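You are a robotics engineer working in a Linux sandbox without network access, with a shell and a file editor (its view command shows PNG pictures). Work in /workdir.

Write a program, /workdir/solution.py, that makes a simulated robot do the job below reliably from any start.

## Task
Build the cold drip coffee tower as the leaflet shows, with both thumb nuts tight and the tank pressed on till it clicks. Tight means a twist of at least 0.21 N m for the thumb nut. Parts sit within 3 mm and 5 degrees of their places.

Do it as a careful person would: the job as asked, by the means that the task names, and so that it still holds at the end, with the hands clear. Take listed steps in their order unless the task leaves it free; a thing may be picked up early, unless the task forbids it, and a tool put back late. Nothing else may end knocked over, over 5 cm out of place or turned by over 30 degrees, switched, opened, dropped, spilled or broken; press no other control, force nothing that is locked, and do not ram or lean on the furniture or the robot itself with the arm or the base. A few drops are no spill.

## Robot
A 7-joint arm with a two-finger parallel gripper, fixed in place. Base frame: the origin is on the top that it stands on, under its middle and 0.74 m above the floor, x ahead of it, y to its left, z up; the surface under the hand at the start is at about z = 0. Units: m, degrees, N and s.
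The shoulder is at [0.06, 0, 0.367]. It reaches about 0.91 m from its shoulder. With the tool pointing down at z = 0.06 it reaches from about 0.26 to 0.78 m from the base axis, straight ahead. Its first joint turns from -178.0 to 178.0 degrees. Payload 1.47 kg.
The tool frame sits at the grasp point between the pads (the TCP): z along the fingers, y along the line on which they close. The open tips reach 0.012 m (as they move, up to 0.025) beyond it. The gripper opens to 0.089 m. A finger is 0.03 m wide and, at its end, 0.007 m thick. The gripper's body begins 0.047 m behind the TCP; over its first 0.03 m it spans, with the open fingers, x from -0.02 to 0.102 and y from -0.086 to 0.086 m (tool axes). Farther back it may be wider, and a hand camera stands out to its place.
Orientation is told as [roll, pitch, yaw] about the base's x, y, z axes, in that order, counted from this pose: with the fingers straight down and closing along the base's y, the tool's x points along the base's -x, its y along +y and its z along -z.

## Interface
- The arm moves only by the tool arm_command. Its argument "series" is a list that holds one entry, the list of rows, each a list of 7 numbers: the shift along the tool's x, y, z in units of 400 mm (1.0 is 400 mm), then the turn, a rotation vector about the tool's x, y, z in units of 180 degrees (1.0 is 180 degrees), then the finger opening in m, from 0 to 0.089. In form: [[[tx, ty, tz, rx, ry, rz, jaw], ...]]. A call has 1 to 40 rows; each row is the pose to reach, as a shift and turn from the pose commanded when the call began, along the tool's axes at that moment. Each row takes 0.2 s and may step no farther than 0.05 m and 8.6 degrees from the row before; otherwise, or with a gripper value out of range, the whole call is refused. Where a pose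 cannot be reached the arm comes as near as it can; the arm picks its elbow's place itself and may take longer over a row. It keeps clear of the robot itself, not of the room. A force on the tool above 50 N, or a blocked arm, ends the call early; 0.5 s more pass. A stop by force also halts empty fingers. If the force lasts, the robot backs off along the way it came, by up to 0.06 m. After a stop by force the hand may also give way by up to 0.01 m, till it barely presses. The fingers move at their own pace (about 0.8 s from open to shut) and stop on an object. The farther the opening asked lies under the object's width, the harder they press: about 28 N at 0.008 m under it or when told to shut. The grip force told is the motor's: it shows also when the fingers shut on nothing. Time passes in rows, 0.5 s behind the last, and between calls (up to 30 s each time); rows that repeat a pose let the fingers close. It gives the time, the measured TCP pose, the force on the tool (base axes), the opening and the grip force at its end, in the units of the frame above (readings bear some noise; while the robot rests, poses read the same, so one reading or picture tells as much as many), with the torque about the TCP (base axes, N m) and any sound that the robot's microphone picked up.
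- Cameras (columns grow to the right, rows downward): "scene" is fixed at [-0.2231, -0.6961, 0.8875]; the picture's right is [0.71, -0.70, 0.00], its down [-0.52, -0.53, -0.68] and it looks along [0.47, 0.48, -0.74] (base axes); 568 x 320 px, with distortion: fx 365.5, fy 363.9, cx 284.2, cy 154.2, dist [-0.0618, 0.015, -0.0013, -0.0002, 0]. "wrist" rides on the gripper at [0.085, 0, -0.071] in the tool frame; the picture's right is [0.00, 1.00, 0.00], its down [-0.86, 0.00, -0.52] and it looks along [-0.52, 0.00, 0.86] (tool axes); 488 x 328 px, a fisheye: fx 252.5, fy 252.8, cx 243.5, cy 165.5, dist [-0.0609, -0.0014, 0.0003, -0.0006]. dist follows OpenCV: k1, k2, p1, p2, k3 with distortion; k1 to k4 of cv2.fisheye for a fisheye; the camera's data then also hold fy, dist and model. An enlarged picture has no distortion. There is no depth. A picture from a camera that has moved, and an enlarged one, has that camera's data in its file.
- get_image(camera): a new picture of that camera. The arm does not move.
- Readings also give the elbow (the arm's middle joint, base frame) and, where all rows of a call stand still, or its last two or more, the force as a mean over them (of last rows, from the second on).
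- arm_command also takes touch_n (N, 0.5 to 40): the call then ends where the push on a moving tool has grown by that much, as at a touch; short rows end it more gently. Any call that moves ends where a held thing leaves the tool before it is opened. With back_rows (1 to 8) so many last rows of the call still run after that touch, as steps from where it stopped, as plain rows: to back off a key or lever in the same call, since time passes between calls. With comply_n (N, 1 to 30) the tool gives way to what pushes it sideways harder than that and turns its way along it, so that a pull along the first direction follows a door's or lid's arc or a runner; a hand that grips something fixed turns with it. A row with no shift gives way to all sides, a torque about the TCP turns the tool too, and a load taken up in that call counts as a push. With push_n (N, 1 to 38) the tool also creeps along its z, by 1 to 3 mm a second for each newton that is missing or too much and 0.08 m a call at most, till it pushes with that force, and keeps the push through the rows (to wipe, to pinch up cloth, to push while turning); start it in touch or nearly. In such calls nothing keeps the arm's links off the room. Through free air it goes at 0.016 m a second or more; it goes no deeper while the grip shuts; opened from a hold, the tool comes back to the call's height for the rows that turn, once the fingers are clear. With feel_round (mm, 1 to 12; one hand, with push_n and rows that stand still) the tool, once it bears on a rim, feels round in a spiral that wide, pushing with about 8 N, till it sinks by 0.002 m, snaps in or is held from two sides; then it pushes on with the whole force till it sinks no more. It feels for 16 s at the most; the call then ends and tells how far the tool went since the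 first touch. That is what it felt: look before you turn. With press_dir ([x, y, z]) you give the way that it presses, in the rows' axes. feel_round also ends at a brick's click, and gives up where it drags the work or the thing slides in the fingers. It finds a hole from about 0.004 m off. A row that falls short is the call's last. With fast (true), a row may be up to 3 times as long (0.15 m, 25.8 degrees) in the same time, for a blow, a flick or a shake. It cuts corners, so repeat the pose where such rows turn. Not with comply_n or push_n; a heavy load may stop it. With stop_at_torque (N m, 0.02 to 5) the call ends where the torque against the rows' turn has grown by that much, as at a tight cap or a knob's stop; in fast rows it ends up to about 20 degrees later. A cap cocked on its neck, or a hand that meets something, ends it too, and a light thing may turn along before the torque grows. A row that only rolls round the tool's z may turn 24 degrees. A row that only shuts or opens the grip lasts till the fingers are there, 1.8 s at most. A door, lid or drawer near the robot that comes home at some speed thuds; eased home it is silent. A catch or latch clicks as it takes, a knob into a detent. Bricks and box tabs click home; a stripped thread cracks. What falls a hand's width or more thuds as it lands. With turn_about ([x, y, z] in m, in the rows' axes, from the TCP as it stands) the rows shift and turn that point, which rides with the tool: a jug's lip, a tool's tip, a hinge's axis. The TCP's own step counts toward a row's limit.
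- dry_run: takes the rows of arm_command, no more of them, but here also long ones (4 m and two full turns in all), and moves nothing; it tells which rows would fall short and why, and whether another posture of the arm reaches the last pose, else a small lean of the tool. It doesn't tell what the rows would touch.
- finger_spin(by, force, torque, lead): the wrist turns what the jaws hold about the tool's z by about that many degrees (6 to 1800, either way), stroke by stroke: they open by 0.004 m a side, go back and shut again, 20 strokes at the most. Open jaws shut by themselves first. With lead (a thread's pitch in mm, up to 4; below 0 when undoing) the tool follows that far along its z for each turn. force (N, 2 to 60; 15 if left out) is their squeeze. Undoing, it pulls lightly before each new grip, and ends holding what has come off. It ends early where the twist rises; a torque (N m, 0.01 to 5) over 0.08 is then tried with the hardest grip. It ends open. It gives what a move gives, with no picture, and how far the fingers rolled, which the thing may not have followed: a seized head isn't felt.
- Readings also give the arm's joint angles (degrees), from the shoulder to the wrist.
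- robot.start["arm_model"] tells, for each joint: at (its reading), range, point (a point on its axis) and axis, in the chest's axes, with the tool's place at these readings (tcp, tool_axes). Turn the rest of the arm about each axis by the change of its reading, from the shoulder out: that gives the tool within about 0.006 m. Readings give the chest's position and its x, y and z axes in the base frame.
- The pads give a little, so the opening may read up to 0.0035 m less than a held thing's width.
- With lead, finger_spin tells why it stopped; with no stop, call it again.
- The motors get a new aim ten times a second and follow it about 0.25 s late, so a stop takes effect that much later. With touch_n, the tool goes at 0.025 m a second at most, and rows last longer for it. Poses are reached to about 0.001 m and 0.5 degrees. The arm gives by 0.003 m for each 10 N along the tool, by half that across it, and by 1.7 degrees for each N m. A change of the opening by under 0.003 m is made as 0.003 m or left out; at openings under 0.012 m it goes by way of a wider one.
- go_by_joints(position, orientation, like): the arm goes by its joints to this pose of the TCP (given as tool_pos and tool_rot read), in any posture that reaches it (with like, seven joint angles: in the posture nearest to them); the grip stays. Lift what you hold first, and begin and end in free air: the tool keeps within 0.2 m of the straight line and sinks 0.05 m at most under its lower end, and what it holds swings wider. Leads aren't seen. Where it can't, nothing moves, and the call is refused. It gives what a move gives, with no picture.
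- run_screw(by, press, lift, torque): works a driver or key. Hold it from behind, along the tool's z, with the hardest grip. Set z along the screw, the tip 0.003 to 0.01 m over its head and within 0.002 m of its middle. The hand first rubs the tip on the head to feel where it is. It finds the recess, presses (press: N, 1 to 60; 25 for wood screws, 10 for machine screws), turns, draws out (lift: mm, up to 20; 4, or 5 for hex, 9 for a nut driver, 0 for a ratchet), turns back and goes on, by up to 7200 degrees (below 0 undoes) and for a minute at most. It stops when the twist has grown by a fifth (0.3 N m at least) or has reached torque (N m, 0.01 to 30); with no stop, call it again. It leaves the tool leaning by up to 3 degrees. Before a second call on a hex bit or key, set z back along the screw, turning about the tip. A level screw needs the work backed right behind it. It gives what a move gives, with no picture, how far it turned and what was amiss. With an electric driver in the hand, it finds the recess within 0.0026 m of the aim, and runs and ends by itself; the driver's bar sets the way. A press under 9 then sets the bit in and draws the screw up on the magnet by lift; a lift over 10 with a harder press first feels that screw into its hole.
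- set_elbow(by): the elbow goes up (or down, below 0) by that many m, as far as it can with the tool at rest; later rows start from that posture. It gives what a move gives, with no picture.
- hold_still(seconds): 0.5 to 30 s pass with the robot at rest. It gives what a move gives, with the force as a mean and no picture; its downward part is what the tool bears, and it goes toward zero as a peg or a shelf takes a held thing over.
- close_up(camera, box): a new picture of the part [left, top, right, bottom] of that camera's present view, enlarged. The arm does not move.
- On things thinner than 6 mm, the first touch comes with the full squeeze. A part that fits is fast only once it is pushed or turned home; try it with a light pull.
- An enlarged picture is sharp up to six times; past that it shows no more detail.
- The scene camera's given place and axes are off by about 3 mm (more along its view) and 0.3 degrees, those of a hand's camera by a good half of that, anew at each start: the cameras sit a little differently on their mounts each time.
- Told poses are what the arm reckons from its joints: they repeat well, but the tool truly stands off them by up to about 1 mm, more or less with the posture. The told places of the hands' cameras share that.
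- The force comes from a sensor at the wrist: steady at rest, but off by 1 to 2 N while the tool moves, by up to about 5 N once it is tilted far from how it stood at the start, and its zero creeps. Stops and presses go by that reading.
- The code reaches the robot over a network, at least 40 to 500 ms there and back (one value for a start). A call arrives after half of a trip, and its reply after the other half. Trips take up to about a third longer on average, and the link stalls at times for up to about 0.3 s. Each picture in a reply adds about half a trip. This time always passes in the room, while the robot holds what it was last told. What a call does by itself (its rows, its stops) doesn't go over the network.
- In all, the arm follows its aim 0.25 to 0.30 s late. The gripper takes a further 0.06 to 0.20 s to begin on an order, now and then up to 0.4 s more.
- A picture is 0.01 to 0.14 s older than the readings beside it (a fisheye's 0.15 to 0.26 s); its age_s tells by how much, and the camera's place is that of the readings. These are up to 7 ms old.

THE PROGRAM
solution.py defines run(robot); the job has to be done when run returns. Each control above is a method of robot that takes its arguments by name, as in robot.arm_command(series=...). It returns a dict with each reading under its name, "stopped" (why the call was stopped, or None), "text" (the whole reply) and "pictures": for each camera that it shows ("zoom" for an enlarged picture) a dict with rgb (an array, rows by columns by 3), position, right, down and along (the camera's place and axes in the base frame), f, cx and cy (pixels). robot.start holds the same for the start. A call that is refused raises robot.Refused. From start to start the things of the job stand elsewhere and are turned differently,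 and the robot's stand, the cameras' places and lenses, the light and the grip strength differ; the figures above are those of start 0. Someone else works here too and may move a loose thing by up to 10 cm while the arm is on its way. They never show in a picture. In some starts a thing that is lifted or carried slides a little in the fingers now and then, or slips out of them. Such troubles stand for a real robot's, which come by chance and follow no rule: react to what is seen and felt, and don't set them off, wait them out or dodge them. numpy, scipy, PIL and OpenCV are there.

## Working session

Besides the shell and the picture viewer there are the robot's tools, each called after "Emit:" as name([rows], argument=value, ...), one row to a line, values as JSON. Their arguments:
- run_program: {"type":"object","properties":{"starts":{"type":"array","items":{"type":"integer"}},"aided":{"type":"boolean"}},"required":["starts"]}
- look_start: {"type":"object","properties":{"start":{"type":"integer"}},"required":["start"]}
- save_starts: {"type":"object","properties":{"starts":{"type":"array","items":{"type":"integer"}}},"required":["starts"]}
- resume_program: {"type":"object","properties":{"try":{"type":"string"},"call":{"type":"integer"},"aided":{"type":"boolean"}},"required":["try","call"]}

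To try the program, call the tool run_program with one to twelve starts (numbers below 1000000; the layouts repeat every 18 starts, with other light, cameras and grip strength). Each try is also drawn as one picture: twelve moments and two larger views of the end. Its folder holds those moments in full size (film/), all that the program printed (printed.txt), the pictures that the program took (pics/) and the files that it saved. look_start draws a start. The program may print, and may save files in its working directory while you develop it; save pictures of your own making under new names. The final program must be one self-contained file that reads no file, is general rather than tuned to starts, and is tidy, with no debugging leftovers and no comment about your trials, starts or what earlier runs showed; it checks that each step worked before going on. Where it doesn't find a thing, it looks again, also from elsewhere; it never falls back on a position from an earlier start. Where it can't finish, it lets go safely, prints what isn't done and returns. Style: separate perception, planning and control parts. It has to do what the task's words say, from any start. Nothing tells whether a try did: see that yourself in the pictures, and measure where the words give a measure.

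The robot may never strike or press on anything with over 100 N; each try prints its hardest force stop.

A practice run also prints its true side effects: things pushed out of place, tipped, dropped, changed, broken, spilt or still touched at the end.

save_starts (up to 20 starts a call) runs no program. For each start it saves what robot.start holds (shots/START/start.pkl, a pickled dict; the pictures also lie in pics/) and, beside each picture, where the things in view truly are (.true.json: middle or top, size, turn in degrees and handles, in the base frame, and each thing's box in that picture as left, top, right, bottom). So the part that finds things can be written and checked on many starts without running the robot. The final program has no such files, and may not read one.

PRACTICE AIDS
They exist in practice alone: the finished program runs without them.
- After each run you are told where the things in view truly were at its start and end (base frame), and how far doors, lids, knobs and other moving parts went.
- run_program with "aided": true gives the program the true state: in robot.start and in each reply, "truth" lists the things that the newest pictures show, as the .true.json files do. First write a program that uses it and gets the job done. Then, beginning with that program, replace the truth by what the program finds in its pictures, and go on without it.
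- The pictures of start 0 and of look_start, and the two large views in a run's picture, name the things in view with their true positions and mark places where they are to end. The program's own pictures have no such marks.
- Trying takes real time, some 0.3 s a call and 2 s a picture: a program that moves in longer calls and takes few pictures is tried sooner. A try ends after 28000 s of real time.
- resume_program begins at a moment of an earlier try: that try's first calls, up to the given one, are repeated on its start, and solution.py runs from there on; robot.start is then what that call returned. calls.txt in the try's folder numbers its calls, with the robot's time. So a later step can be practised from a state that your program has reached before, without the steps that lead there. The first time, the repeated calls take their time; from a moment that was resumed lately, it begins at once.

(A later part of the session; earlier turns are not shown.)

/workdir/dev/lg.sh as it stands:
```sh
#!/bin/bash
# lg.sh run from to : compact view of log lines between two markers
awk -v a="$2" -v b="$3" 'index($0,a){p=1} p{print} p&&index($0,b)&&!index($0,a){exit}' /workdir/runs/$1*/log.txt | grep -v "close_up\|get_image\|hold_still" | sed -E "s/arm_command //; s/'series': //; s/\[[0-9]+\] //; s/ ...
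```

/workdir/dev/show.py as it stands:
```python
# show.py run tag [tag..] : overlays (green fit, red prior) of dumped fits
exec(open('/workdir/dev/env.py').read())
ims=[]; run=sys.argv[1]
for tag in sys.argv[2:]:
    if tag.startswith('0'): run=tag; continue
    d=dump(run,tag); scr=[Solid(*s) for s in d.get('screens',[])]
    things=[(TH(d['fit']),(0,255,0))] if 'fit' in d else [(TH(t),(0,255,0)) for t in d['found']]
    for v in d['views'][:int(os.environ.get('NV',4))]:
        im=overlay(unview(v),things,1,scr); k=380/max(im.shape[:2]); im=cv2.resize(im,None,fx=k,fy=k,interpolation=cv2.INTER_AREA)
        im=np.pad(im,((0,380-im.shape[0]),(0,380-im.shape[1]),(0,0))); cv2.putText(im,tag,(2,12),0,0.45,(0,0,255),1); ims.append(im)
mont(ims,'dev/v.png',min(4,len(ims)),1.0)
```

```bash
cd /workdir && sed -n 1071,1082p runs/016_start28/log.txt | cut -c1-420; echo ......; sed -n 1165,1245p runs/016_start28/log.txt | grep -v "close_up\|hold_still" | sed -E "s/arm_command //; s/'series': //; s/\[[0-9]+\] //;s/'position'.*'like': [^}]*//; s/\.0([],])/\1/g; s/, /,/g" | cut -c1-520
```

```text
# === STEP 14 tank call 799
# move 0.8s tank [340.2, -67.6, 27.1] t90.0 y173.7 hold 14 room 60.0 spot [ 0.3221 -0.0874]
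800 [3219] arm_command {'series': '1 rows->[0.0, 0.0, 0.0, 0.0, 0.0, 0.0, 74.0]'} 1604.4 [0.2426, 0.2183, 0.3134] [0.1, 0.3, -135.6] [-0.2, 0.6, -0.2] [-0.07, -0.05, -0.01] 0.0741 0.1 [46.8, -37.5, 3.0, 151.9, 1.8, 65.3, 4.0] mean force: [-0.27, 0.52, -0.14]
801 [3223] go_by_joints {'position': [0.539, -0.029, 0.418], 'orientation': [0.002, -0.002, 37.247], 'like': [-3.56, 0.0, 0.0, 102.0, 0.0, 78.0, 139.222]} 1608.5 [0.5388, -0.0295, 0.4179] [0.2, -0.2, 37.3] [-0.7, 0.5, 0.0] [-0.05, -0.12, -0.01] 0.0741 0.1 [2.4, 0.0, -6.1, 102.0, 0.3, 78.1, 139.0] 
802 [3224] go_by_joints {'position': [0.475, 0.03, 0.316], 'orientation': [9.451, -9.234, 23.4], 'like': [-34.454, -14.551, 30.824, 133.148, 23.859, 57.901, 139.111]} 1610.1 [0.4748, 0.0307, 0.3162] [9.5, -9.3, 23.3] [-0.4, 0.7, 0.0] [-0.09, -0.09, -0.01] 0.0741 0.1 [-33.1, -14.5, 29.6, 133.3, 23.7, 57.7, 139.4] 
803 [3226] go_by_joints {'position': [0.33, -0.066, 0.147], 'orientation': [0.0, -0.0, -6.327], 'like': [-71.308, -29.102, 67.749, 164.296, 47.417, 37.701, 139.222]} 1612.6 [0.3306, -0.0667, 0.1472] [0.0, 0.0, -6.2] [-0.4, 0.5, 0.0] [-0.07, -0.09, 0.0] 0.0741 0.1 [-70.4, -28.1, 66.5, 164.4, 45.9, 37.0, 140.1] 
804 [3227] hold_still {'seconds': 0.5} 1613.8 [0.3305, -0.0666, 0.1471] [0.0, 0.0, -6.2] [-0.5, 0.5, 0.0] [-0.06, -0.1, -0.01] 0.0741 0.0 [-70.3, -28.1, 66.5, 164.4, 45.9, 37.0, 140.1] mean force: [-0.43, 0.51, 0.0]
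805 [3227] close_up {'camera': 'wrist', 'box': [192.301, 75.316, 296.351, 214.288]} 
# d190 _sight w0.96 ev0.71 len0.79 d [-0.0, 0.4, 0.7] 0.2deg tank [340.2, -67.2, 27.8] t90.0 y173.5  TRUE [('water tank', [0.339, -0.068, 0.028], 90)]
806 [3230] arm_command {'series': '2 rows->[0.1, 0.4, 79.3, 0.0, 0.0, 0.2, 74.0]', 'touch_n': 5} 1617.6 [0.3294, -0.0674, 0.1008] [-0.4, 0.5, -6.7] [-0.5, 0.5, -0.1] [-0.06, -0.1, -0.01] 0.0741 0.1 [-90.9, -7.5, 84.5, 166.4, 26.1, 16.3, 155.0] stops so far: 1 | stopped in row 2: the arm was blocked (arm near the robot's body); the commanded pose is now the measured one
# RECOVER Astray the hand met something on its way to the tank
807 [3231] hold_still {'seconds': 0.5} 1618.8 [0.3294, -0.0675, 0.1009] [-0.4, 0.4, -6.6] [-0.7, 0.5, -0.1] [-0.06, -0.12, 0.0] 0.0741 0.1 [-90.9, -7.5, 84.4, 166.4, 26.1, 16.4, 155.0] mean force: [-0.59, 0.47, -0.06] | stops so far: 1
......
869 go_by_joints {} 1728.6 [0.3603,-0.1002,0.186] [0.1,-21.7,161.6] [-0.7,0.4,-0.7] [-0.02,-0.1,0.02] 0.0555 27.8 [-23.8,1.4,5.4,139.1,-0.2,61.1,0.1] stops so far: 1
# d207 check w0.89 ev0.69 len0.68 d [-0.5,0.2,-0.2] 0.0deg tank [360.1,-99.7,158.6] t0.5 y161.7 
# d208 check w0.90 ev0.70 len0.68 d [-0.6,0.3,-0.1] 0.3deg tank [359.9,-99.7,158.6] t0.2 y161.7 
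# in hand [24.3,-0,62] [-0.372,0.002,-0.928]
872 {'1 rows->[0,0,-0,0,-0,-0,44]'} 1731.3 [0.3604,-0.1,0.186] [0.1,-21.7,161.8] [-0.7,0.5,-0.7] [-0.03,-0.12,0.03] 0.0555 26.9 [-23.8,1.4,5.5,139.2,-0.3,61.1,0.1] mean force: [-0.72,0.43,-0.74] | stops so far: 1
873 {'3 rows->[40.9,-0.2,102.1,0,0,0,44]','touch_n': 4} 1736.4 [0.3599,-0.0999,0.0763] [0.1,-21.7,161.8] [-0.8,0.3,-0.7] [-0.01,-0.13,0.02] 0.0555 27.9 [-17.8,18.8,-0.5,140.7,0.1,42.2,-0.2] stops so far: 1
874 {'11 rows->[6,-0,14.9,0,0,0,44]','touch_n': 4} 1739.0 [0.3606,-0.1002,0.0666] [0,-21.7,161.8] [-0.9,0.3,0.2] [0.02,-0.12,0.02] 0.0555 27.9 [-17.8,20.7,-0.5,140.3,0.2,40.7,-0.3] stops so far: 1 | stopped in row 9: the force on the tool changed by as much as was asked; the commanded pose now lies on the row's line,as far along as the tool got
875 {'1 rows->[0,0,0,0,0,0,74]'} 1740.3 [0.3606,-0.1002,0.0666] [0,-21.7,161.8] [-0.9,0.2,0.1] [0,-0.14,0.01] 0.0741 0.1 [-17.8,20.7,-0.5,140.3,0.2,40.7,-0.3] mean force: [-0.9,0.22,0.12] | stops so far: 1
876 {'3 rows->[-44.7,0.3,-111.4,0,0,0,74]'} 1741.7 [0.3598,-0.0998,0.1865] [0,-21.5,161.8] [-1,0.1,-0.1] [0.02,-0.15,0] 0.0741 0.0 [-17.5,1.1,-0.9,139.4,-0.1,61,-0.1] stops so far: 1
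# move 0.0s tank [360,-100,40] t0.0 y161.6 hold 0 room 60.0 spot None
877 go_by_joints {} 1743.3 [0.3596,-0.1001,0.1811] [-0.2,-0.1,161.8] [-0.7,0.6,-0.2] [-0.08,-0.12,0] 0.0741 0.1 [-17.4,-14,-1.2,158.9,-0.2,35.1,-0.2] stops so far: 1
# d209 _sight w1.03 ev0.77 len0.78 d [0.3,-0.1,-2.3] 0.0deg tank [360.3,-100.1,37.7] t0.0 y161.6 
880 {'3 rows->[0.3,0,82.3,0,-0,-0,74]','touch_n': 5} 1749.1 [0.36,-0.1005,0.0991] [-0.2,-0.1,161.8] [-0.6,0.5,-0.2] [-0.05,-0.1,0] 0.0741 0.0 [-17,4.3,-1.4,160.1,1,15.7,-1.1] stops so far: 1
881 {'1 rows->[0,0,22,0,0,0,74]','touch_n': 5} 1750.7 [0.3603,-0.1001,0.0768] [-0.2,-0.1,161.8] [-1,0.5,-0.1] [-0.05,-0.15,0] 0.0741 0.0 [-17.2,10,-0.9,159.6,1.8,10.5,-1.7] stops so far: 1
# d210 _sight w1.03 ev0.78 len0.78 d [0.6,-0.1,-1] 0.0deg tank [360.6,-100.1,39] t0.0 y161.6 
884 {'6 rows->[0.3,-0.1,16.6,-0,0,0,74]','touch_n': 5} 1754.5 [0.3611,-0.1002,0.0605] [-0.2,-0.1,161.8] [-0.5,0.4,-0.1] [-0.03,-0.09,0] 0.0741 0.0 [-17.5,14.3,-0.5,158.8,2.3,7,-2] stops so far: 1
885 {'1 rows->[0,0,0,0,0,0,44]'} 1755.9 [0.361,-0.1002,0.0606] [-0.1,0,161.8] [-0.7,0.3,0.4] [-0.05,-0.11,0] 0.0555 28.2 [-17.4,14.3,-0.6,158.8,2.2,7,-1.9] mean force: [-0.67,0.36,0.16] | stops so far: 1
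# d211 take w0.98 ev0.77 len0.70 d [0.2,0.1,0.2] 0.0deg tank [360.8,-100,39.2] t0.0 y161.6 
# d212 take w0.98 ev0.77 len0.70 d [0,0,0] 0.0deg tank [360.8,-100,39.2] t0.0 y161.6 
888 {'1 rows->[0,-0,-18,0,0,0,44]'} 1758.5 [0.3602,-0.1002,0.0784] [-0.2,-0.1,161.7] [-0.7,0.3,-1.1] [-0.01,-0.12,0] 0.0555 27.3 [-17.1,9.5,-1.1,159.6,1.8,10.9,-1.6] stops so far: 1
889 {'1 rows->[-0,0,-22,0,0,0,44]'} 1759.5 [0.3602,-0.1004,0.1005] [-0.2,0,161.8] [-0.7,0.4,-1.1] [-0.04,-0.12,0] 0.0555 28.1 [-16.7,3.9,-1.6,160.2,1,15.9,-1.1] stops so far: 1
890 {'2 rows->[0,0,-80,0,0,0,44]'} 1760.7 [0.3604,-0.1001,0.1802] [-0.2,-0.1,161.8] [-0.7,0.4,-1] [-0.03,-0.12,0] 0.0555 27.9 [-16.7,-13.7,-1.9,158.8,-0.5,34.9,0.1] stops so far: 1
# d213 check w0.94 ev0.75 len0.70 d [-0.4,-0.1,-0.1] 0.0deg tank [360.2,-99.5,158.7] t0.1 y161.6 
# d214 check w0.97 ev0.77 len0.68 d [-1.2,0.5,-1.9] 0.7deg tank [359.5,-98.9,156.9] t0.7 y161.6 
# in hand [-0.9,0.1,60.8] [0.004,-0.003,-1]
893 go_by_joints {} 1764.8 [0.3767,0.0916,0.2965] [-0.2,-0.2,-167.1] [-0.6,0.1,-1.1] [0.02,-0.11,-0.01] 0.0555 28.1 [16.2,-25.6,-0.2,146.6,0.1,59.1,3.1] stops so far: 1
894 go_by_joints {} 1766.4 [0.2419,0.2218,0.4196] [-0.4,0.1,-136.2] [-0.8,0.5,-1] [-0.04,-0.14,0] 0.0555 27.7 [48.8,-38,1.1,134.9,1.1,83,5.7] stops so far: 1
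895 go_by_joints {} 1767.6 [0.2429,0.222,0.3424] [-0.4,0.1,-136.3] [-0.8,0.4,-0.8] [-0.03,-0.13,0] 0.0555 28.0 [48.2,-37.7,1.7,147.3,1.5,70.2,5.4] stops so far: 1
896 {'1 rows->[0,40,-0.1,-0,0,-0,44]'} 1768.6 [0.2706,0.1929,0.3424] [-0.4,0.1,-136.3] [-0.7,0.5,-1.1] [-0.06,-0.13,-0.01] 0.0555 28.2 [45.5,-38.2,-2.7,147.6,-1.3,70.5,0.1] stops so far: 1
899 {'3 rows->[-0,-80,0.2,-0,0,-0,44]'} 1771.5 [0.2144,0.2512,0.3425] [-0.1,0.2,-136.3] [-0.5,0.5,-0.8] [-0.05,-0.1,0] 0.0555 27.8 [51.5,-36.3,5.8,146.3,3.7,69.7,11.2] stops so far: 1
# d215 _sight_seat w1.45 ev0.97 len0.20 d [-0.2,-0.5,0.2] 0.0deg drip valve [241.8,221.1,221.1] t0.0 y103.4  TRUE [('small hole shelf',[0.241,0.221,0.217],0),('drip valve',[0.241,0.221,0.222],0)]
# d216 check w0.87 ev0.76 len0.70 d [0.1,0.1,0.2] 0.0deg tank [214.6,250.6,321.5] t0.3 y-136.5 
# d217 check w0.88 ev0.74 len0.65 d [-1,-0.7,-2] 0.8deg tank [213.5,249.7,319.3] t1.1 y-136.5 
# in hand [-0.9,0.1,60.8] [0.004,-0.003,-1]
903 {'2 rows->[-0.4,40.2,-0.3,-0,-0,-0,44]'} 1775.0 [0.2422,0.2209,0.343] [-0.2,0.2,-136.3] [-0.9,0.4,-1.1] [-0.02,-0.15,-0.01] 0.0555 27.8 [48.8,-38.1,1.3,147.5,1,70.4,5.8] stops so far: 1
904 {'1 rows->[-0.1,0.1,35,0,0,0,44]','touch_n': 4} 1777.2 [0.242,0.221,0.3078] [-0.1,0.2,-136.3] [-0.9,0.4,-1] [-0.04,-0.15,-0.01] 0.0555 28.1 [48.6,-36.7,1.6,152.4,1.2,64,5.7] stops so far: 1
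905 {'11 rows->[-0.1,0,16,0,0,0,44]','touch_n': 4} 1780.2 [0.2422,0.2215,0.2948] [-0.1,0.2,-136.3] [-0.8,0.4,0.3] [-0.03,-0.09,-0.01] 0.0555 28.4 [48.6,-35.7,1.8,154,1.3,61.5,5.7] stops so far: 1 | stopped in row 11: the force on the tool changed by as much as was asked; the commanded pose now lies on the row's line,as far along as the tool got
# insert True [-0.2,0,1.9]
906 {'10 rows->[0,0,0,0,0,0,44]','push_n': 15,'press_dir': [-0.004,0.003,1]} 1782.9 [0.2431,0.2231,0.2945] [-0.2,0.6,-136.3] [-3.6,-2.4,14.6] [-0.07,-0.02,-0.01] 0.0555 28.0 [48.5,-35.6,1.8,154.1,1.4,60.8,5.6] mean force: [-3.39,-2.27,12.81] | stops so far: 1
907 {'10 rows->[0,0,0,0,0,0,44]','push_n': 28,'press_dir': [-0.01,0.003,1]} 1785.7 [0.2447,0.2241,0.2783] [-0.2,1,-136.5] [-2.2,0.2,17.9] [-0.11,-0.07,-0.1] 0.0542 27.7 [48.4,-34.2,2,156.1,1.5,57.2,5.7] mean force: [-4.14,-2.48,19.82] | heard: snap | stops so far: 1
908 {'10 rows->[0,0,0,0,0,0,44]','push_n': 38,'press_dir': [-0.017,0.003,1]} 1788.5 [0.2452,0.225,0.2764] [-0.1,0.8,-136.3] [-7.9,-5.2,36.1] [-0.43,0.13,-0.03] 0.0542 27.7 [48.3,-33.7,2.2,156.1,1.4,56.8,5.6] mean force: [-7.66,-5.28,35.3] | stops so far: 1
# RECOVER Trouble the tank does not click
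910 {'2 rows->[0.9,-0.1,-66.5,0,0,0,44]'} 1791.0 [0.2425,0.2208,0.3229] [-0.1,0.2,-136.3] [-0.8,0.5,-2] [-0.04,-0.14,-0.01] 0.0539 27.9 [47.8,-37.3,2.2,150.3,1.5,66.9,5.3] stops so far: 1
911 go_by_joints {} 1793.2 [0.2424,0.2207,0.4199] [-0.1,0.2,-136.3] [-0.9,0.3,-2] [-0.02,-0.16,-0.01] 0.0539 27.9 [47.1,-38.2,2.3,134.9,1.6,83.1,5] stops so far: 1
912 go_by_joints {} 1795.1 [0.3602,0.0199,0.1806] [-0.3,0.1,-175.9] [-0.7,0.7,-1.8] [-0.07,-0.13,-0.01] 0.0539 27.6 [3.4,-17.1,0.3,161.9,0.7,35.2,-1] stops so far: 1
# d218 check REJECT ev0.31 len0.62 d [0,0,0] 0.0deg tank [360.2,20.4,159.4] t0.2 y-176.1 
# d219 check w0.74 ev0.58 len0.54 d [-7.9,-0.8,7.1] 6.9deg tank [352.3,19.6,166.6] t6.8 y-176.1 
# in hand [-13.6,0.2,53.4] [0.124,-0.003,-0.992]
915 {'1 rows->[6.2,-0.2,0,0,6.9,-0,44]'} 1797.8 [0.3663,0.0208,0.1803] [-0.2,7.3,-175.9] [-0.6,0.4,-2.1] [-0.04,-0.12,-0.02] 0.0539 28.0 [3.5,-20.1,0.4,167,0.8,25.7,-0.9] stops so far: 1
916 {'3 rows->[-14.4,0.4,115.3,0,0,0,44]','touch_n': 4} 1803.2 [0.3661,0.0206,0.0756] [-0.2,7.3,-175.9] [-0.8,0.5,-1.8] [-0.05,-0.13,-0.02] 0.0539 27.9 [2.7,9.5,1.9,166.7,3.5,-3.5,-3.1] stops so far: 1 | stopped in row 3: the force on the tool changed by as much as was asked; the commanded pose now lies on the row's line,as far along as the tool got
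917 {'1 rows->[0,0,0,0,0,0,74]'} 1804.6 [0.3665,0.0207,0.0756] [-0.2,7.3,-175.9] [-0.7,0.5,0] [-0.06,-0.12,-0.02] 0.0741 0.1 [2.7,9.5,1.9,166.6,3.5,-3.5,-3.1] mean force: [-0.7,0.54,-0.4] | stops so far: 1
918 {'3 rows->[13,-0.3,-104.4,0,0,0,74]'} 1806.0 [0.3662,0.0207,0.1808] [-0.2,7.4,-175.9] [-0.6,0.5,0.1] [-0.05,-0.12,-0.02] 0.0741 0.0 [3.6,-20.3,0.2,167.2,0.6,25.7,-0.9] stops so far: 1
# move 0.1s tank [360,20,40] t0.0 y-176.2 hold 0 room 60.0 spot None
919 go_by_joints {} 1807.3 [0.3601,0.0201,0.1818] [0,0.1,-176.3] [-0.2,0.3,-0.3] [-0.02,-0.05,-0.01] 0.0741 0.0 [3.4,-17.4,0.5,161.9,0.3,35.5,-0.1] stops so far: 1
# d220 _sight w0.56 ev0.43 len0.78 d [3.8,-2.2,-0.3] 0.0deg tank [363.8,17.8,39.7] t0.0 y-176.2 
922 {'3 rows->[3.7,2.4,80.3,0,-0,-0,74]','touch_n': 5} 1813.0 [0.3637,0.0176,0.1007] [0,-0.1,-176.4] [-0.6,0.3,0] [-0.01,-0.11,-0.01] 0.0741 0.0 [3,2.2,0.3,162.6,0,15.3,-0.3] stops so far: 1
923 {'1 rows->[0,-0,22,0,0,0,74]','touch_n': 5} 1814.7 [0.3639,0.0178,0.0793] [0,0,-176.4] [-0.6,0.3,-0.1] [-0.02,-0.12,-0.01] 0.0741 0.0 [3,8,0.2,162,-0.1,10.1,-0.2] stops so far: 1
# d221 _sight w0.57 ev0.42 len0.77 d [9.8,0.7,0.4] 0.0deg tank [369.8,20.7,40.4] t0.0 y-176.2 
# RECOVER Trouble the tank stands aside from where it was expected
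```

```bash
cd /workdir && python3 - <<'E'
import re,collections
for run in ('016_start28','016_start23'):
    T=collections.Counter();N=collections.Counter();last=0
    for l in open(f'runs/{run}/log.txt'):
        m=re.match(r'(\d+) \[(\d+)\] (\w+)',l)
        if not m: continue
        if int(m[1])>910: break
        t=int(m[2]); k=m[3]+('+touch' if 'touch_n' in l else '')+('+push' if 'push_n' in l else ''); T[k]+=t-last; N[k]+=1; last=t
        if int(m[1]) in (142,255,463,591,763): print('call',m[1],'real',t)
    print(run,[(k,N[k],T[k]) for k in T])
E
dev/lg.sh 016_start28 "=== STEP 11" "=== STEP 12" 230 | sed -n 18,75p
```

```text
call 142 real 194
call 255 real 371
call 463 real 827
call 591 real 1116
call 763 real 2918
016_start28 [('arm_command', 229, 446), ('go_by_joints', 129, 339), ('hold_still', 166, 151), ('get_image', 27, 13), ('close_up', 199, 185), ('arm_command+touch', 113, 361), ('arm_command+push', 14, 505), ('finger_spin', 33, 1457)]
call 142 real 192
call 255 real 351
016_start23 [('arm_command', 51, 63), ('go_by_joints', 39, 95), ('hold_still', 53, 41), ('get_image', 14, 5), ('close_up', 75, 71), ('arm_command+touch', 31, 69), ('arm_command+push', 2, 21)]
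# d155 check w1.46 ev1.00 len0.13 d [-0.5,-0.5,-0.7] 0.1deg thumb nut [534.5,518.6,125.6] t0.1 y-135.0  T[0.535,0.519,0.127],0)]
# in hand [-0.3,-0.1,28] [0.005,0,-1]
610 go_by_joints {} 955.8 [0.4368,0.3494,0.3421] [0.5,0.4,-150.2] [-0.3,0.3,-1.1] [-0.05,-0.07,0] 0.0288 27.8 
611 go_by_joints {} 957.9 [0.2573,0.1536,0.3072] [0,-0.1,-166.2] [-0.3,0.5,-1] [-0.08,-0.06,0] 0.0288 28.3 
612 {'1 rows->[-0,40,0,0,-0,0,18]'} 959.7 [0.2672,0.1152,0.3082] [0,0.4,-166.2] [-0.1,0.6,-0.9] [-0.1,-0.03,0] 0.0288 28.0 
616 {'2 rows->[0,-80,-0,0,-0,0,18]'} 963.5 [0.2478,0.1915,0.3072] [0,0.3,-166.2] [-0.1,0.5,-0.9] [-0.07,-0.04,0] 0.0288 27.9 
# d156 _sight_seat w1.40 ev0.95 len0.07 d [0.1,-0.1,-0.3] 0.0deg rods [240.8,221.4,121] t0.0 y103.7  T[0.241,0.221,0.132],0)]
# d157 _sight_seat w1.36 ev0.97 len0.03 d [0.2,0.1,0.3] 0.0deg rod [257.5,153.5,121.3] t0.0 y103.7 
# d158 check w1.45 ev1.00 len0.13 d [-0.1,-0,-0] 0.0deg thumb nut [248.2,191.8,286.3] t0.3 y-166.3  T[0.249,0.192,0.288],0)]
# d159 check w1.45 ev1.00 len0.13 d [-0.4,-0.1,-0.3] 0.4deg thumb nut [248,191.7,286.1] t0.0 y-166.3  T[0.249,0.192,0.288],0)]
# in hand [-0.3,-0.1,28] [0.005,0,-1]
621 {'2 rows->[0.2,40.1,0,-0,-0,0,18]'} 967.8 [0.2579,0.1525,0.3078] [0,0.4,-166.2] [-0.5,0.5,-0.6] [-0.09,-0.1,0] 0.0288 27.8 
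622 {'1 rows->[-0.1,-0,31,0,0,0,18]','touch_n': 4} 969.8 [0.2584,0.1528,0.2767] [0,0.3,-166.2] [-0.3,0.5,-1] [-0.07,-0.07,0] 0.0288 28.1 
623 {'11 rows->[-0.1,-0,16,0,0,0,18]','touch_n': 4} 972.0 [0.2582,0.1531,0.2703] [0,0.3,-166.2] [-1.1,0.5,-0.3] [-0.04,-0.03,0] 0.0288 27.3 stopped in row 7: TOUCH
624 {'6 rows->[0,0,0,0,0,0,18]','push_n': 8,'press_dir': [-0.005,-0,1],'feel_round': 3} 974.8 [0.2566,0.1526,0.2644] [-0.1,0.5,-166.2] [0,1,0] [-0.09,-0.02,0.02] 0.0288 27.7 mean force: [-2.51,-0.38,5.07] | the tool went since the
# insert True [-1.1,-0.8,6.6]
625 {'1 rows->[0,0,0,0,0,0,40]'} 976.0 [0.2566,0.1526,0.2644] [-0.1,0.5,-166.2] [0.1,0.6,-0.2] [-0.09,0,0] 0.04 0.0 mean force: [0.02,0.66,-0.28]
626 {'14 rows->[1.1,-0.6,0,0.3,-0.5,-94,40]'} 979.5 [0.2573,0.1533,0.2648] [0.1,0.2,-71.9] [-0.1,0.4,-0.3] [-0.06,-0.03,0] 0.04 0.0 
627 finger_spin {'by': 140,'force': 15,'torque': 0.3,'lead': 1.25} 988.0 [0.2575,0.1526,0.2641] [-0.1,0.1,147.7] [-0.3,0.3,-0.3] [-0.04,-0.07,0.01] 0.0443 0.0 mean force: [-0.32,0.25,-0.37] | fingers rolled: 140.0 | strokes: 2
628 {'21 rows->[-0.5,-0.7,0,0.1,-0.2,-140.2,40]'} 992.9 [0.2572,0.1534,0.2639] [0,0.1,-72.1] [-0.4,0.4,-0.2] [-0.06,-0.08,0] 0.0403 0.2 
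629 finger_spin {'by': 140,'force': 15,'torque': 0.3,'lead': 1.25} 1001.4 [0.2577,0.1525,0.2632] [-0.1,-0.1,147.9] [-0.1,0.4,-0.3] [-0.07,-0.04,0] 0.0443 0.1 mean force: [-0.17,0.41,-0.32] | fingers rolled: 140.0 | strokes: 2
630 {'20 rows->[-0.7,-0.7,0,-0.2,-0.1,-140,40]'} 1006.1 [0.2575,0.1541,0.2638] [-0.1,-0.1,-72.2] [0.1,0.4,-0.4] [-0.06,-0.02,0] 0.0391 0.1 
631 finger_spin {'by': 140,'force': 15,'torque': 0.3,'lead': 1.25} 1014.8 [0.2581,0.1524,0.2627] [0.1,-0.1,148] [-0.1,0.6,-0.2] [-0.09,-0.05,0] 0.045 0.0 mean force: [-0.25,0.41,-0.37] | fingers rolled: 140.0 | strokes: 2
632 {'20 rows->[-1.1,-0.6,0,-0.1,0.2,-139.9,40]'} 1019.6 [0.257,0.1542,0.2634] [0.2,0,-72.3] [0.2,0.7,-0.4] [-0.08,0,0] 0.0397 0.1 
633 finger_spin {'by': 140,'force': 15,'torque': 0.3,'lead': 1.25} 1028.1 [0.2582,0.1523,0.2625] [-0.1,0.1,147.7] [-0.2,0.6,-0.2] [-0.08,-0.06,0] 0.0443 0.0 mean force: [-0.25,0.52,-0.27] | fingers rolled: 140.0 | strokes: 2
634 {'21 rows->[-1.2,-0.6,-0,0.1,-0.2,-140.2,40]'} 1033.0 [0.2574,0.1528,0.2624] [-0.1,-0.3,-72.1] [-0.3,0.4,-0.2] [-0.05,-0.08,0] 0.0403 0.0 
635 finger_spin {'by': 140,'force': 15,'torque': 0.3,'lead': 1.25} 1041.5 [0.2572,0.153,0.2618] [0.1,0,147.9] [-0.5,0.6,-0.2] [-0.09,-0.1,0] 0.0443 0.0 mean force: [-0.37,0.53,-0.26] | fingers rolled: 140.0 | strokes: 2
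636 {'20 rows->[0,-0.6,-0,0,0.1,-140,40]'} 1046.2 [0.2574,0.1539,0.2618] [0.2,0,-71.9] [-0.4,0.4,-0.2] [-0.05,-0.08,0] 0.0397 0.0 
637 finger_spin {'by': 140,'force': 15,'torque': 0.3,'lead': 1.25} 1054.7 [0.2579,0.1525,0.2616] [0,0,148] [-0.3,0.4,-0.2] [-0.05,-0.08,0] 0.045 0.0 mean force: [-0.4,0.31,-0.37] | fingers rolled: 140.0 | strokes: 2
638 {'20 rows->[-0.9,-0.6,0,-0,-0,-139.9,40]'} 1059.4 [0.2571,0.154,0.2614] [0.1,0.1,-72.4] [-0.4,0.5,-0.2] [-0.08,-0.08,0] 0.04 0.0 
639 finger_spin {'by': 140,'force': 15,'torque': 0.3,'lead': 1.25} 1067.9 [0.2586,0.1527,0.2614] [0,-0.1,147.6] [-0.3,0.3,-0.1] [-0.03,-0.08,0] 0.044 0.0 mean force: [-0.28,0.3,-0.65] | fingers rolled: 140.0 | strokes: 2
640 {'21 rows->[-1.3,-0.1,0,-0.1,0,-140.3,40]'} 1072.9 [0.2578,0.153,0.2619] [0.1,0,-71.9] [-0.4,0.2,-0.3] [-0.03,-0.09,0] 0.04 0.0 
641 finger_spin {'by': 140,'force': 15,'torque': 0.3,'lead': 1.25} 1081.3 [0.2576,0.1525,0.2614] [0,0,148.3] [-0.2,0.4,-0.2] [-0.06,-0.05,-0.01] 0.0443 0.0 mean force: [-0.14,0.45,-0.53] | fingers rolled: 140.0 | strokes: 2
642 {'20 rows->[-0.6,-0.8,0,-0,-0,-139.6,40]'} 1086.0 [0.257,0.1537,0.2606] [0,0,-72.4] [-0.2,0.4,-0.4] [-0.05,-0.06,0] 0.0397 0.0 
643 finger_spin {'by': 140,'force': 15,'torque': 0.3,'lead': 1.25} 1094.5 [0.2569,0.1532,0.2605] [0,0,147.7] [-0.3,0.3,-0.2] [-0.04,-0.06,0] 0.045 0.1 mean force: [0.06,0.17,-0.32] | fingers rolled: 140.0 | strokes: 2
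644 {'21 rows->[0.4,-0.6,0,-0,-0,-140.2,40]'} 1099.4 [0.2577,0.1531,0.2602] [0,0,-72.3] [-0.3,0.4,-0.3] [-0.06,-0.07,0] 0.0397 0.1 
645 finger_spin {'by': 140,'force': 15,'torque': 0.3,'lead': 1.25} 1107.9 [0.2571,0.1528,0.2603] [0,0,147.8] [-0.3,0.4,-0.2] [-0.06,-0.08,0] 0.044 0.0 mean force: [-0.2,0.42,-0.88] | fingers rolled: 140.0 | strokes: 2
646 {'21 rows->[-0,-0.8,0,-0,-0,-140.1,40]'} 1112.9 [0.2576,0.1539,0.2598] [0.1,0,-72.2] [-0.2,0.5,-0.5] [-0.07,-0.05,-0.01] 0.04 0.1 
647 finger_spin {'by': 140,'force': 15,'torque': 0.3,'lead': 1.25} 1121.3 [0.2578,0.1526,0.26] [-0.1,0,147.9] [-0.3,0.4,-0.4] [-0.06,-0.06,0] 0.0443 0.0 mean force: [-0.22,0.45,-0.95] | fingers rolled: 140.0 | strokes: 2
648 {'20 rows->[-0.7,-0.6,0,-0,-0.1,-140,40]'} 1126.1 [0.2568,0.1539,0.2596] [0.2,-0.4,-72.1] [-0.3,0.6,-0.5] [-0.09,-0.07,0] 0.0397 0.0 
649 finger_spin {'by': 140,'force': 15,'torque': 0.3,'lead': 1.25} 1134.6 [0.258,0.1524,0.2591] [0.2,0,147.6] [-0.3,0.6,-0.4] [-0.09,-0.07,0] 0.045 0.1 mean force: [-0.28,0.5,-0.48] | fingers rolled: 140.0 | strokes: 2
650 {'21 rows->[-1,-0.6,-0,0.1,0.2,-140.3,40]'} 1139.7 [0.2578,0.1532,0.259] [0.1,0,-72.1] [-0.4,0.5,-0.6] [-0.06,-0.09,0] 0.04 0.1 
651 finger_spin {'by': 140,'force': 15,'torque': 0.3,'lead': 1.25} 1148.1 [0.2572,0.1526,0.2591] [-0.1,0,148.2] [-0.3,0.5,-0.4] [-0.07,-0.07,-0.01] 0.044 0.0 mean force: [-0.28,0.52,-0.98] | fingers rolled: 140.0 | strokes: 2
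652 {'20 rows->[-0.2,-0.9,0,-0,-0.1,-139.7,40]'} 1152.8 [0.2574,0.1536,0.2588] [0.1,0,-72.5] [-0.2,0.4,-0.2] [-0.05,-0.05,0] 0.04 0.1 
653 finger_spin {'by': 140,'force': 15,'torque': 0.3,'lead': 1.25} 1161.3 [0.2575,0.1526,0.2583] [-0.1,0,147.7] [-0.3,0.4,-0.3] [-0.04,-0.06,0] 0.0443 0.0 mean force: [-0.32,0.32,-0.38] | fingers rolled: 140.0 | strokes: 2
654 {'21 rows->[-0.5,-0.7,0,-0,-0.1,-140.2,40]'} 1166.3 [0.2574,0.1531,0.2591] [0.1,-0.1,-72.3] [-0.5,0.2,-0.4] [-0.03,-0.1,0] 0.0397 0.0 
655 finger_spin {'by': 140,'force': 15,'torque': 0.3,'lead': 1.25} 1174.7 [0.2572,0.1527,0.2584] [0.1,0.1,147.7] [-0.4,0.4,-0.5] [-0.06,-0.08,0] 0.0453 0.1 mean force: [-0.33,0.38,-0.52] | fingers rolled: 140.0 | strokes: 2
656 {'21 rows->[-0.2,-0.8,-0,0.2,0.1,-140.2,40]'} 1179.7 [0.2573,0.1542,0.2581] [0,0.2,-72.2] [-0.4,0.4,-0.5] [-0.05,-0.08,0] 0.04 0.1 
657 finger_spin {'by': 140,'force': 15,'torque': 0.3,'lead': 1.25} 1189.3 [0.257,0.1528,0.2582] [-0.1,0.1,147.9] [-0.3,0.4,-0.6] [-0.05,-0.07,0] 0.044 0.2 mean force: [-0.29,0.42,-1.05] | fingers rolled: 140.0 | strokes: 2
658 {'20 rows->[0.1,-0.8,0,0.1,-0.2,-140,40]'} 1194.1 [0.2571,0.1531,0.258] [0,0,-72.1] [-0.3,0.4,-0.3] [-0.04,-0.08,0.01] 0.04 0.0 
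659 finger_spin {'by': 140,'force': 15,'torque': 0.3,'lead': 1.25} 1207.6 [0.2571,0.1527,0.2577] [0,-0.1,-95.2] [-0.3,0.4,-0.5] [-0.05,-0.08,0.01] 0.0453 0.2 mean force: [-0.37,0.52,-0.54] | fingers rolled: 20.0 | strokes: 2 | sto
660 {'1 rows->[0,0,0,0,0,0,48]'} 1209.1 [0.2569,0.1526,0.2576] [0,-0.1,-95.2] [-0.4,0.5,-0.5] [-0.07,-0.09,0.01] 0.0484 0.1 mean force: [-0.35,0.49,-0.49]
661 {'1 rows->[-0,0,-25,0,0,0,48]'} 1210.1 [0.2567,0.1525,0.2832] [0.1,0,-95.2] [-0.4,0.4,-0.7] [-0.06,-0.09,0] 0.0484 0.1 
# d160 _verify w1.42 ev0.99 len0.18 d [-0.1,-0.6,-0.6] 0.0deg thumb nut [257.4,152.9,236.7] t0.0 y103.7  T[0.257,0.153,0.237],0)]
664 {'1 rows->[-0,0,-25.1,0,0,0,48]'} 1212.7 [0.2572,0.1529,0.3079] [0.1,0,-95.2] [-0.2,0.3,-0.4] [-0.03,-0.06,0] 0.0484 0.1 
# === STEP 12 thumb nut call 664
```

```bash
cd /workdir && grep -n "tank" runs/012_start18/log.txt | tail -8 | cut -c1-300; grep -n "heard" runs/*/log.txt | sed -E 's/.*(runs[^:]*|^[^:]*):.*(heard[^|]*).*/\2/' | sort | uniq -c; cat runs/016_start28/printed.txt | tail -5
```

```text
735:# lifted tank ([0.359, -0.49, 0.147], -85.0, 90, [0.119, 0.175]) expected [ 0.3594 -0.4909  0.148 ]
742:# above tank None expected [ 0.3602 -0.4894  0.1395]
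754:# placed tank ([0.361, -0.49, 0.04], 167.0, 180, [0.0, 0.08]) expected [ 0.36 -0.49  0.04]
761:# hover tank ([0.361, -0.49, 0.04], 167.0, 180, [0.0, 0.08]) expected [ 0.36 -0.49  0.04]
767:# near tank ([0.361, -0.49, 0.04], 167.0, 180, [0.0, 0.08]) expected [ 0.36 -0.49  0.04]
776:# lifted tank ([0.361, -0.49, 0.159], 167.0, 180, [0.119, 0.199]) expected [ 0.3601 -0.4899  0.1604]
782:# above tank ([0.288, -0.136, 0.321], -159.0, 180, [0.28, 0.361]) expected [ 0.2877 -0.1359  0.321 ]
804:# placed tank ([0.292, -0.138, 0.262], -159.0, 180, [0.222, 0.302]) expected [ 0.288 -0.136  0.271]
      1 heard: snap 
Trying again: the tank is not to be found.
Trying again: the tank is not to be found.
Trying again: the tank stands aside from where it was expected.
Trying again: the tank is not where it was.
Stopped: the tank could not be built in. Not built in: tank, lid.
```

```bash
cd /workdir && sed -n 782,835p runs/012_start18/log.txt | grep -v "close_up" | cut -c1-330; ls runs/012_start18 runs/012_start18/film
```

```text
# above tank ([0.288, -0.136, 0.321], -159.0, 180, [0.28, 0.361]) expected [ 0.2877 -0.1359  0.321 ]
658 [1901] get_image {'camera': 'wrist'} 
659 [1901] arm_command {'series': '1 rows->[0.0, -0.0, -0.0, 0.0, -0.0, -0.0, 44.0]'} 1101.9 [0.2879, -0.1362, 0.3425] [0.2, 0.0, 155.9] [-1.2, -1.5, -0.3] [0.21, -0.18, -0.01] 0.0552 28.1 [-16.8, -43.6, -11.1, 150.0, -8.2, 73.3, 1.5] mean force: [-1.2, -1.57, -0.34]
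660 [1902] hold_still {'seconds': 0.5} 1103.0 [0.2879, -0.1362, 0.3425] [0.2, 0.0, 155.9] [-1.3, -1.5, -0.4] [0.22, -0.2, 0.0] 0.0552 27.6 [-16.8, -43.6, -11.1, 150.0, -8.2, 73.3, 1.5] mean force: [-1.18, -1.59, -0.34]
661 [1903] arm_command {'series': '1 rows->[0.0, -0.2, 0.0, 0.2, 0.0, -0.1, 44.0]'} 1104.0 [0.288, -0.1362, 0.3422] [-0.2, 0.0, 156.0] [-1.8, -1.6, -0.3] [0.24, -0.28, 0.0] 0.0552 27.7 [-16.8, -43.6, -11.4, 150.1, -8.0, 73.2, 1.3] 
662 [1905] arm_command {'series': '2 rows->[-0.0, 0.2, 54.0, 0.0, 0.0, 0.0, 44.0]', 'touch_n': 5} 1106.8 [0.288, -0.1357, 0.2881] [-0.1, -0.1, 156.0] [-0.8, -1.8, 0.0] [0.26, -0.12, 0.0] 0.0552 27.5 [-17.3, -41.3, -12.6, 157.7, -9.2, 63.3, 1.4] 
663 [1906] hold_still {'seconds': 0.5} 1107.9 [0.2882, -0.1357, 0.2884] [-0.1, 0.0, 156.0] [-1.1, -1.7, 0.1] [0.25, -0.16, -0.01] 0.0552 28.3 [-17.3, -41.4, -12.6, 157.7, -9.2, 63.4, 1.4] mean force: [-1.09, -1.68, -0.22]
# down to [ 0.1  0.1 -4.1] [-1.1 -1.7  0.1]
664 [1915] arm_command {'series': '9 rows->[0.0, 0.0, 0.0, 0.0, 0.0, 0.0, 44.0]', 'push_n': 10} 1110.3 [0.2898, -0.137, 0.2837] [0.0, 0.4, 155.9] [-2.9, -1.0, 9.3] [0.37, -0.31, -0.01] 0.0552 27.5 [-17.3, -40.9, -12.7, 158.3, -9.3, 61.9, 1.5] mean force: [-2.39, -0.64, 7.75]
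# push 10 [ 1.7 -1.2 -8.8] [-2.9 -1.   9.3]
665 [1928] arm_command {'series': '9 rows->[0.0, 0.0, 0.0, 0.0, 0.0, 0.0, 44.0]', 'push_n': 20} 1112.8 [0.2912, -0.1377, 0.2835] [-0.1, 0.9, 155.9] [-5.2, -0.3, 19.7] [0.43, -0.41, 0.05] 0.0552 28.2 [-17.4, -41.0, -12.8, 158.5, -9.4, 61.2, 1.4] mean force: [-4.51, 0.6, 18.13]
# push 20 [ 3.1 -1.9 -9. ] [-5.2 -0.3 19.7]
666 [1942] arm_command {'series': '9 rows->[0.0, 0.0, 0.0, 0.0, 0.0, 0.0, 44.0]', 'push_n': 30} 1115.3 [0.2917, -0.138, 0.283] [-0.1, 1.3, 155.9] [-7.5, 0.8, 29.4] [0.27, -0.2, 0.03] 0.0556 27.8 [-17.4, -41.2, -12.8, 158.8, -9.4, 60.8, 1.4] mean force: [-7.22, 1.97, 28.28]
# push 30 [ 3.6 -2.2 -9.5] [-7.5  0.8 29.4]
667 [1956] arm_command {'series': '9 rows->[0.0, 0.0, 0.0, 0.0, 0.0, 0.0, 44.0]', 'push_n': 38} 1117.7 [0.2932, -0.1386, 0.2633] [-0.1, 1.1, 155.8] [-1.9, -1.8, 24.6] [0.32, -0.11, -0.03] 0.054 27.9 [-17.5, -38.8, -13.3, 160.8, -9.8, 56.5, 1.5] mean force: [-4.54, -0.04, 27.89]
# push 38 [  5.1  -2.8 -29.2] [-1.9 -1.8 24.6]
668 [1961] arm_command {'series': '1 rows->[0.0, 0.0, 0.0, 0.0, 0.0, 0.0, 74.0]'} 1119.5 [0.2933, -0.1386, 0.2631] [-0.1, 1.1, 155.8] [-1.3, -2.1, 0.0] [0.3, -0.21, 0.0] 0.0736 0.0 [-17.5, -38.8, -13.3, 160.8, -9.8, 56.5, 1.5] mean force: [-1.19, -1.93, 0.09]
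669 [1962] arm_command {'series': '2 rows->[1.5, -0.1, -79.2, 0.0, 0.0, 0.0, 74.0]'} 1120.5 [0.2888, -0.1362, 0.3283] [-0.1, 0.2, 156.2] [-1.0, -1.4, 0.3] [0.2, -0.13, 0.0] 0.0736 0.0 [-17.0, -43.4, -11.5, 152.3, -8.3, 70.5, 1.1] 
670 [1962] hold_still {'seconds': 0.5} 1121.6 [0.2895, -0.1362, 0.3283] [-0.1, 0.1, 156.3] [-1.5, -1.8, 0.5] [0.25, -0.22, 0.0] 0.0736 0.0 [-16.9, -43.1, -11.5, 152.1, -8.2, 70.5, 1.1] mean force: [-1.36, -1.77, 0.26]
# placed tank ([0.292, -0.138, 0.262], -159.0, 180, [0.222, 0.302]) expected [ 0.288 -0.136  0.271]
672 [1964] get_image {'camera': 'wrist'} 
# === STEP 15 lid call 672
673 [1965] arm_command {'series': '1 rows->[0.0, 0.0, 0.0, 0.0, 0.0, 0.0, 36.0]'} 1123.4 [0.2894, -0.1362, 0.3283] [-0.1, 0.1, 156.3] [-1.7, -1.8, 0.5] [0.26, -0.25, 0.0] 0.0356 0.0 [-16.9, -43.1, -11.5, 152.1, -8.2, 70.5, 1.1] mean force: [-1.4, -1.81, 0.3]
674 [1966] go_by_joints {'position': [0.29, -0.136, 0.42], 'orientation': [-0.089, 0.102, 156.316], 'like': [-16.098, -42.948, -9.813, 137.049, -6.591, 85.399, 0.915]} 1125.2 [0.2901, -0.1352, 0.4201] [-0.1, 0.3, 156.3] [-1.4, -2.0, 0.0] [0.28, -0.22, -0.01] 0.0356 0.0 [-16.2, -43.0, -9.6, 137.1, -6.5, 85.3, 1.0] 
675 [1967] go_by_joints {'position': [0.263, -0.294, 0.3], 'orientation': [1.109, 0.2, 129.621], 'like': [-49.668, -20.395, -4.8, 141.921, -3.246, 58.171, -2.058]} 1126.8 [0.263, -0.2937, 0.2999] [1.0, 0.1, 129.8] [-1.8, -2.0, 0.0] [0.28, -0.27, 0.0] 0.0356 0.0 [-50.4, -20.3, -4.1, 141.9, -2.8, 58.2, -2.6] 
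676 [1968] go_by_joints {'position': [0.106, -0.38, 0.158], 'orientation': [0.0, 0.0, 102.0], 'like': [-83.135, 2.209, 0.0, 146.742, 0.009, 31.042, -5.116]} 1128.4 [0.1059, -0.3801, 0.1574] [-0.1, -0.2, 102.2] [-1.0, -1.7, 0.5] [0.24, -0.15, 0.0] 0.0356 0.0 [-75.3, 2.4, -7.8, 146.5, 0.9, 31.3, -6.0] 
677 [1968] hold_still {'seconds': 0.5} 1129.5 [0.106, -0.38, 0.1574] [-0.1, -0.1, 102.3] [-1.3, -1.7, 0.5] [0.23, -0.2, 0.0] 0.0356 0.1 [-75.3, 2.4, -7.8, 146.6, 0.8, 31.2, -6.0] mean force: [-1.13, -1.52, 0.31]
# hover lid ([0.106, -0.38, 0.015], 102.0, 0, [0.0, 0.029]) expected [ 0.106  -0.38    0.0145]
679 [1969] get_image {'camera': 'wrist'} 
680 [1970] arm_command {'series': '2 rows->[0.0, 0.0, 79.9, 0.0, -0.0, -0.0, 36.0]'} 1131.0 [0.1056, -0.3802, 0.0779] [-0.1, -0.2, 102.3] [-1.2, -1.4, -0.1] [0.2, -0.17, 0.0] 0.0356 0.0 [-81.8, 17.2, -1.2, 146.4, 1.5, 16.7, -6.6] 
681 [1971] arm_command {'series': '1 rows->[0.0, 0.0, 22.0, 0.0, 0.0, 0.0, 36.0]'} 1131.9 [0.1063, -0.3803, 0.0552] [-0.1, -0.2, 102.3] [-1.2, -1.7, 0.3] [0.24, -0.18, 0.0] 0.0356 0.1 [-81.8, 21.8, -0.9, 145.6, 2.0, 12.8, -6.9] 
682 [1971] hold_still {'seconds': 0.5} 1133.0 [0.1057, -0.3797, 0.0559] [-0.1, -0.1, 102.3] [-1.1, -1.7, 0.5] [0.24, -0.17, 0.0] 0.0356 0.0 [-81.8, 21.6, -1.0, 145.8, 2.0, 12.7, -6.9] mean force: [-1.29, -1.66, 0.49]
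# near lid ([0.106, -0.38, 0.015], 102.0, 0, [0.0, 0.029]) expected [ 0.106  -0.38    0.0145]
684 [1972] get_image {'camera': 'wrist'} 
685 [1973] arm_command {'series': '1 rows->[0.0, 0.0, 18.0, 0.0, 0.0, 0.0, 36.0]', 'touch_n': 8} 1135.0 [0.106, -0.3801, 0.0373] [-0.1, -0.2, 102.3] [-1.5, -1.7, 0.1] [0.25, -0.21, 0.0] 0.0356 0.1 [-82.0, 25.5, -0.7, 144.8, 2.3, 9.9, -7.2] 
686 [1974] arm_command {'series': '1 rows->[0.0, 0.0, 0.0, 0.0, 0.0, 0.0, 6.0]'} 1136.2 [0.1057, -0.3805, 0.0382] [-0.1, -0.1, 101.8] [-1.9, -2.5, 2.2] [0.24, -0.2, -0.02] 0.018 28.1 [-81.9, 25.3, -0.9, 144.9, 2.4, 9.9, -6.8] mean force: [-1.83, -1.75, 2.21]
687 [1975] arm_command {'series': '1 rows->[0.0, 0.0, -18.0, 0.0, 0.0, 0.0, 6.0]'} 1137.1 [0.1062, -0.3794, 0.0555] [-0.1, -0.2, 101.8] [-1.1, -1.5, 0.4] [0.22, -0.16, 0.0] 0.018 28.1 [-81.4, 21.7, -1.2, 145.8, 2.3, 12.8, -6.7] 
688 [1976] arm_command {'series': '1 rows->[0.0, 0.0, -22.0, 0.0, 0.0, 0.0, 6.0]'} 1138.0 [0.106, -0.379, 0.0781] [-0.1, -0.2, 101.8] [-1.4, -1.4, -0.2] [0.21, -0.2, -0.01] 0.018 27.5 [-81.0, 17.0, -1.8, 146.7, 2.1, 16.5, -6.5] 
689 [1977] arm_command {'series': '2 rows->[0.0, 0.0, -80.0, 0.0, 0.0, 0.0, 6.0]'} 1139.2 [0.1055, -0.3801, 0.158] [-0.1, -0.2, 101.8] [-1.2, -1.8, 0.2] [0.26, -0.17, 0.0] 0.018 27.9 [-79.5, 2.2, -3.6, 146.6, 0.4, 31.4, -5.3] 
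690 [1977] hold_still {'seconds': 0.5} 1140.3 [0.1056, -0.38, 0.1577] [-0.1, -0.2, 101.8] [-1.0, -1.6, 0.2] [0.24, -0.15, -0.01] 0.018 27.7 [-79.5, 2.3, -3.6, 146.6, 0.4, 31.3, -5.3] mean force: [-1.16, -1.76, 0.16]
# lifted lid ([0.106, -0.38, 0.134], 102.0, 0, [0.119, 0.148]) expected [ 0.1055 -0.38    0.1348]
692 [1978] get_image {'camera': 'wrist'} 
693 [1981] go_by_joints {'position': [0.314, -0.407, 0.418], 'orientation': [0.004, -0.007, 127.226], 'like': [-58.1, 0.0, 0.0, 102.0, 0.0, 78.0, -5.3]} 1143.0 [0.3143, -0.4065, 0.4178] [0.1, -0.1, 127.1] [-1.5, -1.7, 0.3] [0.24, -0.23, 0.0] 0.018 27.6 [-64.1, 0.0, 6.1, 101.9, -0.2, 78.1, -5.0] 
694 [1982] go_by_joints {'position': [0.288, -0.136, 0.394], 'orientation': [0.001, 0.0, 155.999], 'like': [-15.615, -43.845, -10.791, 141.737, -7.523, 81.662, 1.68]} 1144.9 [0.2875, -0.1358, 0.393] [0.1, -0.1, 156.2] [-1.3, -2.1, -0.1] [0.3, -0.2, 0.0] 0.018 28.0 [-15.9, -43.9, -10.5, 141.9, -7.5, 81.6, 1.4] 
695 [1983] hold_still {'seconds': 0.5} 1146.0 [0.2878, -0.1361, 0.3933] [0.2, 0.0, 156.1] [-1.2, -1.9, 0.3] [0.27, -0.19, 0.0] 0.018 27.7 [-15.9, -43.8, -10.4, 141.8, -7.5, 81.6, 1.5] mean force: [-1.44, -1.88, 0.07]
# above lid ([0.288, -0.136, 0.37], 157.0, 0, [0.355, 0.384]) expected [ 0.2874 -0.1358  0.3698]
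runs/012_start18:
calls.txt
film
film.png
log.txt
pics
printed.txt
solution.py
steps.pkl

runs/012_start18/film:
00_0s.png
01_45s.png
02_67s.png
03_110s.png
04_170s.png
05_214s.png
06_297s.png
07_367s.png
08_550s.png
09_922s.png
10_1026s.png
11_1157s.png
```

```bash
cd /workdir && sed -n 1245,1790p runs/016_start28/log.txt | grep "TRUE" | cut -c1-330 | head -8; python3 - <<'E'
import cv2,glob
fs=sorted(glob.glob('/workdir/runs/016_start28/film/*'));print(fs)
E
python3 dev/show.py 016_start28 d215 d216 d218 d219 d220 d221
```

```text
['/workdir/runs/016_start28/film/00_0s.png', '/workdir/runs/016_start28/film/01_51s.png', '/workdir/runs/016_start28/film/02_148s.png', '/workdir/runs/016_start28/film/03_238s.png', '/workdir/runs/016_start28/film/04_378s.png', '/workdir/runs/016_start28/film/05_583s.png', '/workdir/runs/016_start28/film/06_887s.png', '/workdir/runs/016_start28/film/07_1099s.png', '/workdir/runs/016_start28/film/08_1357s.png', '/workdir/runs/016_start28/film/09_1680s.png', '/workdir/runs/016_start28/film/10_2294s.png', '/workdir/runs/016_start28/film/11_2606s.png']
```

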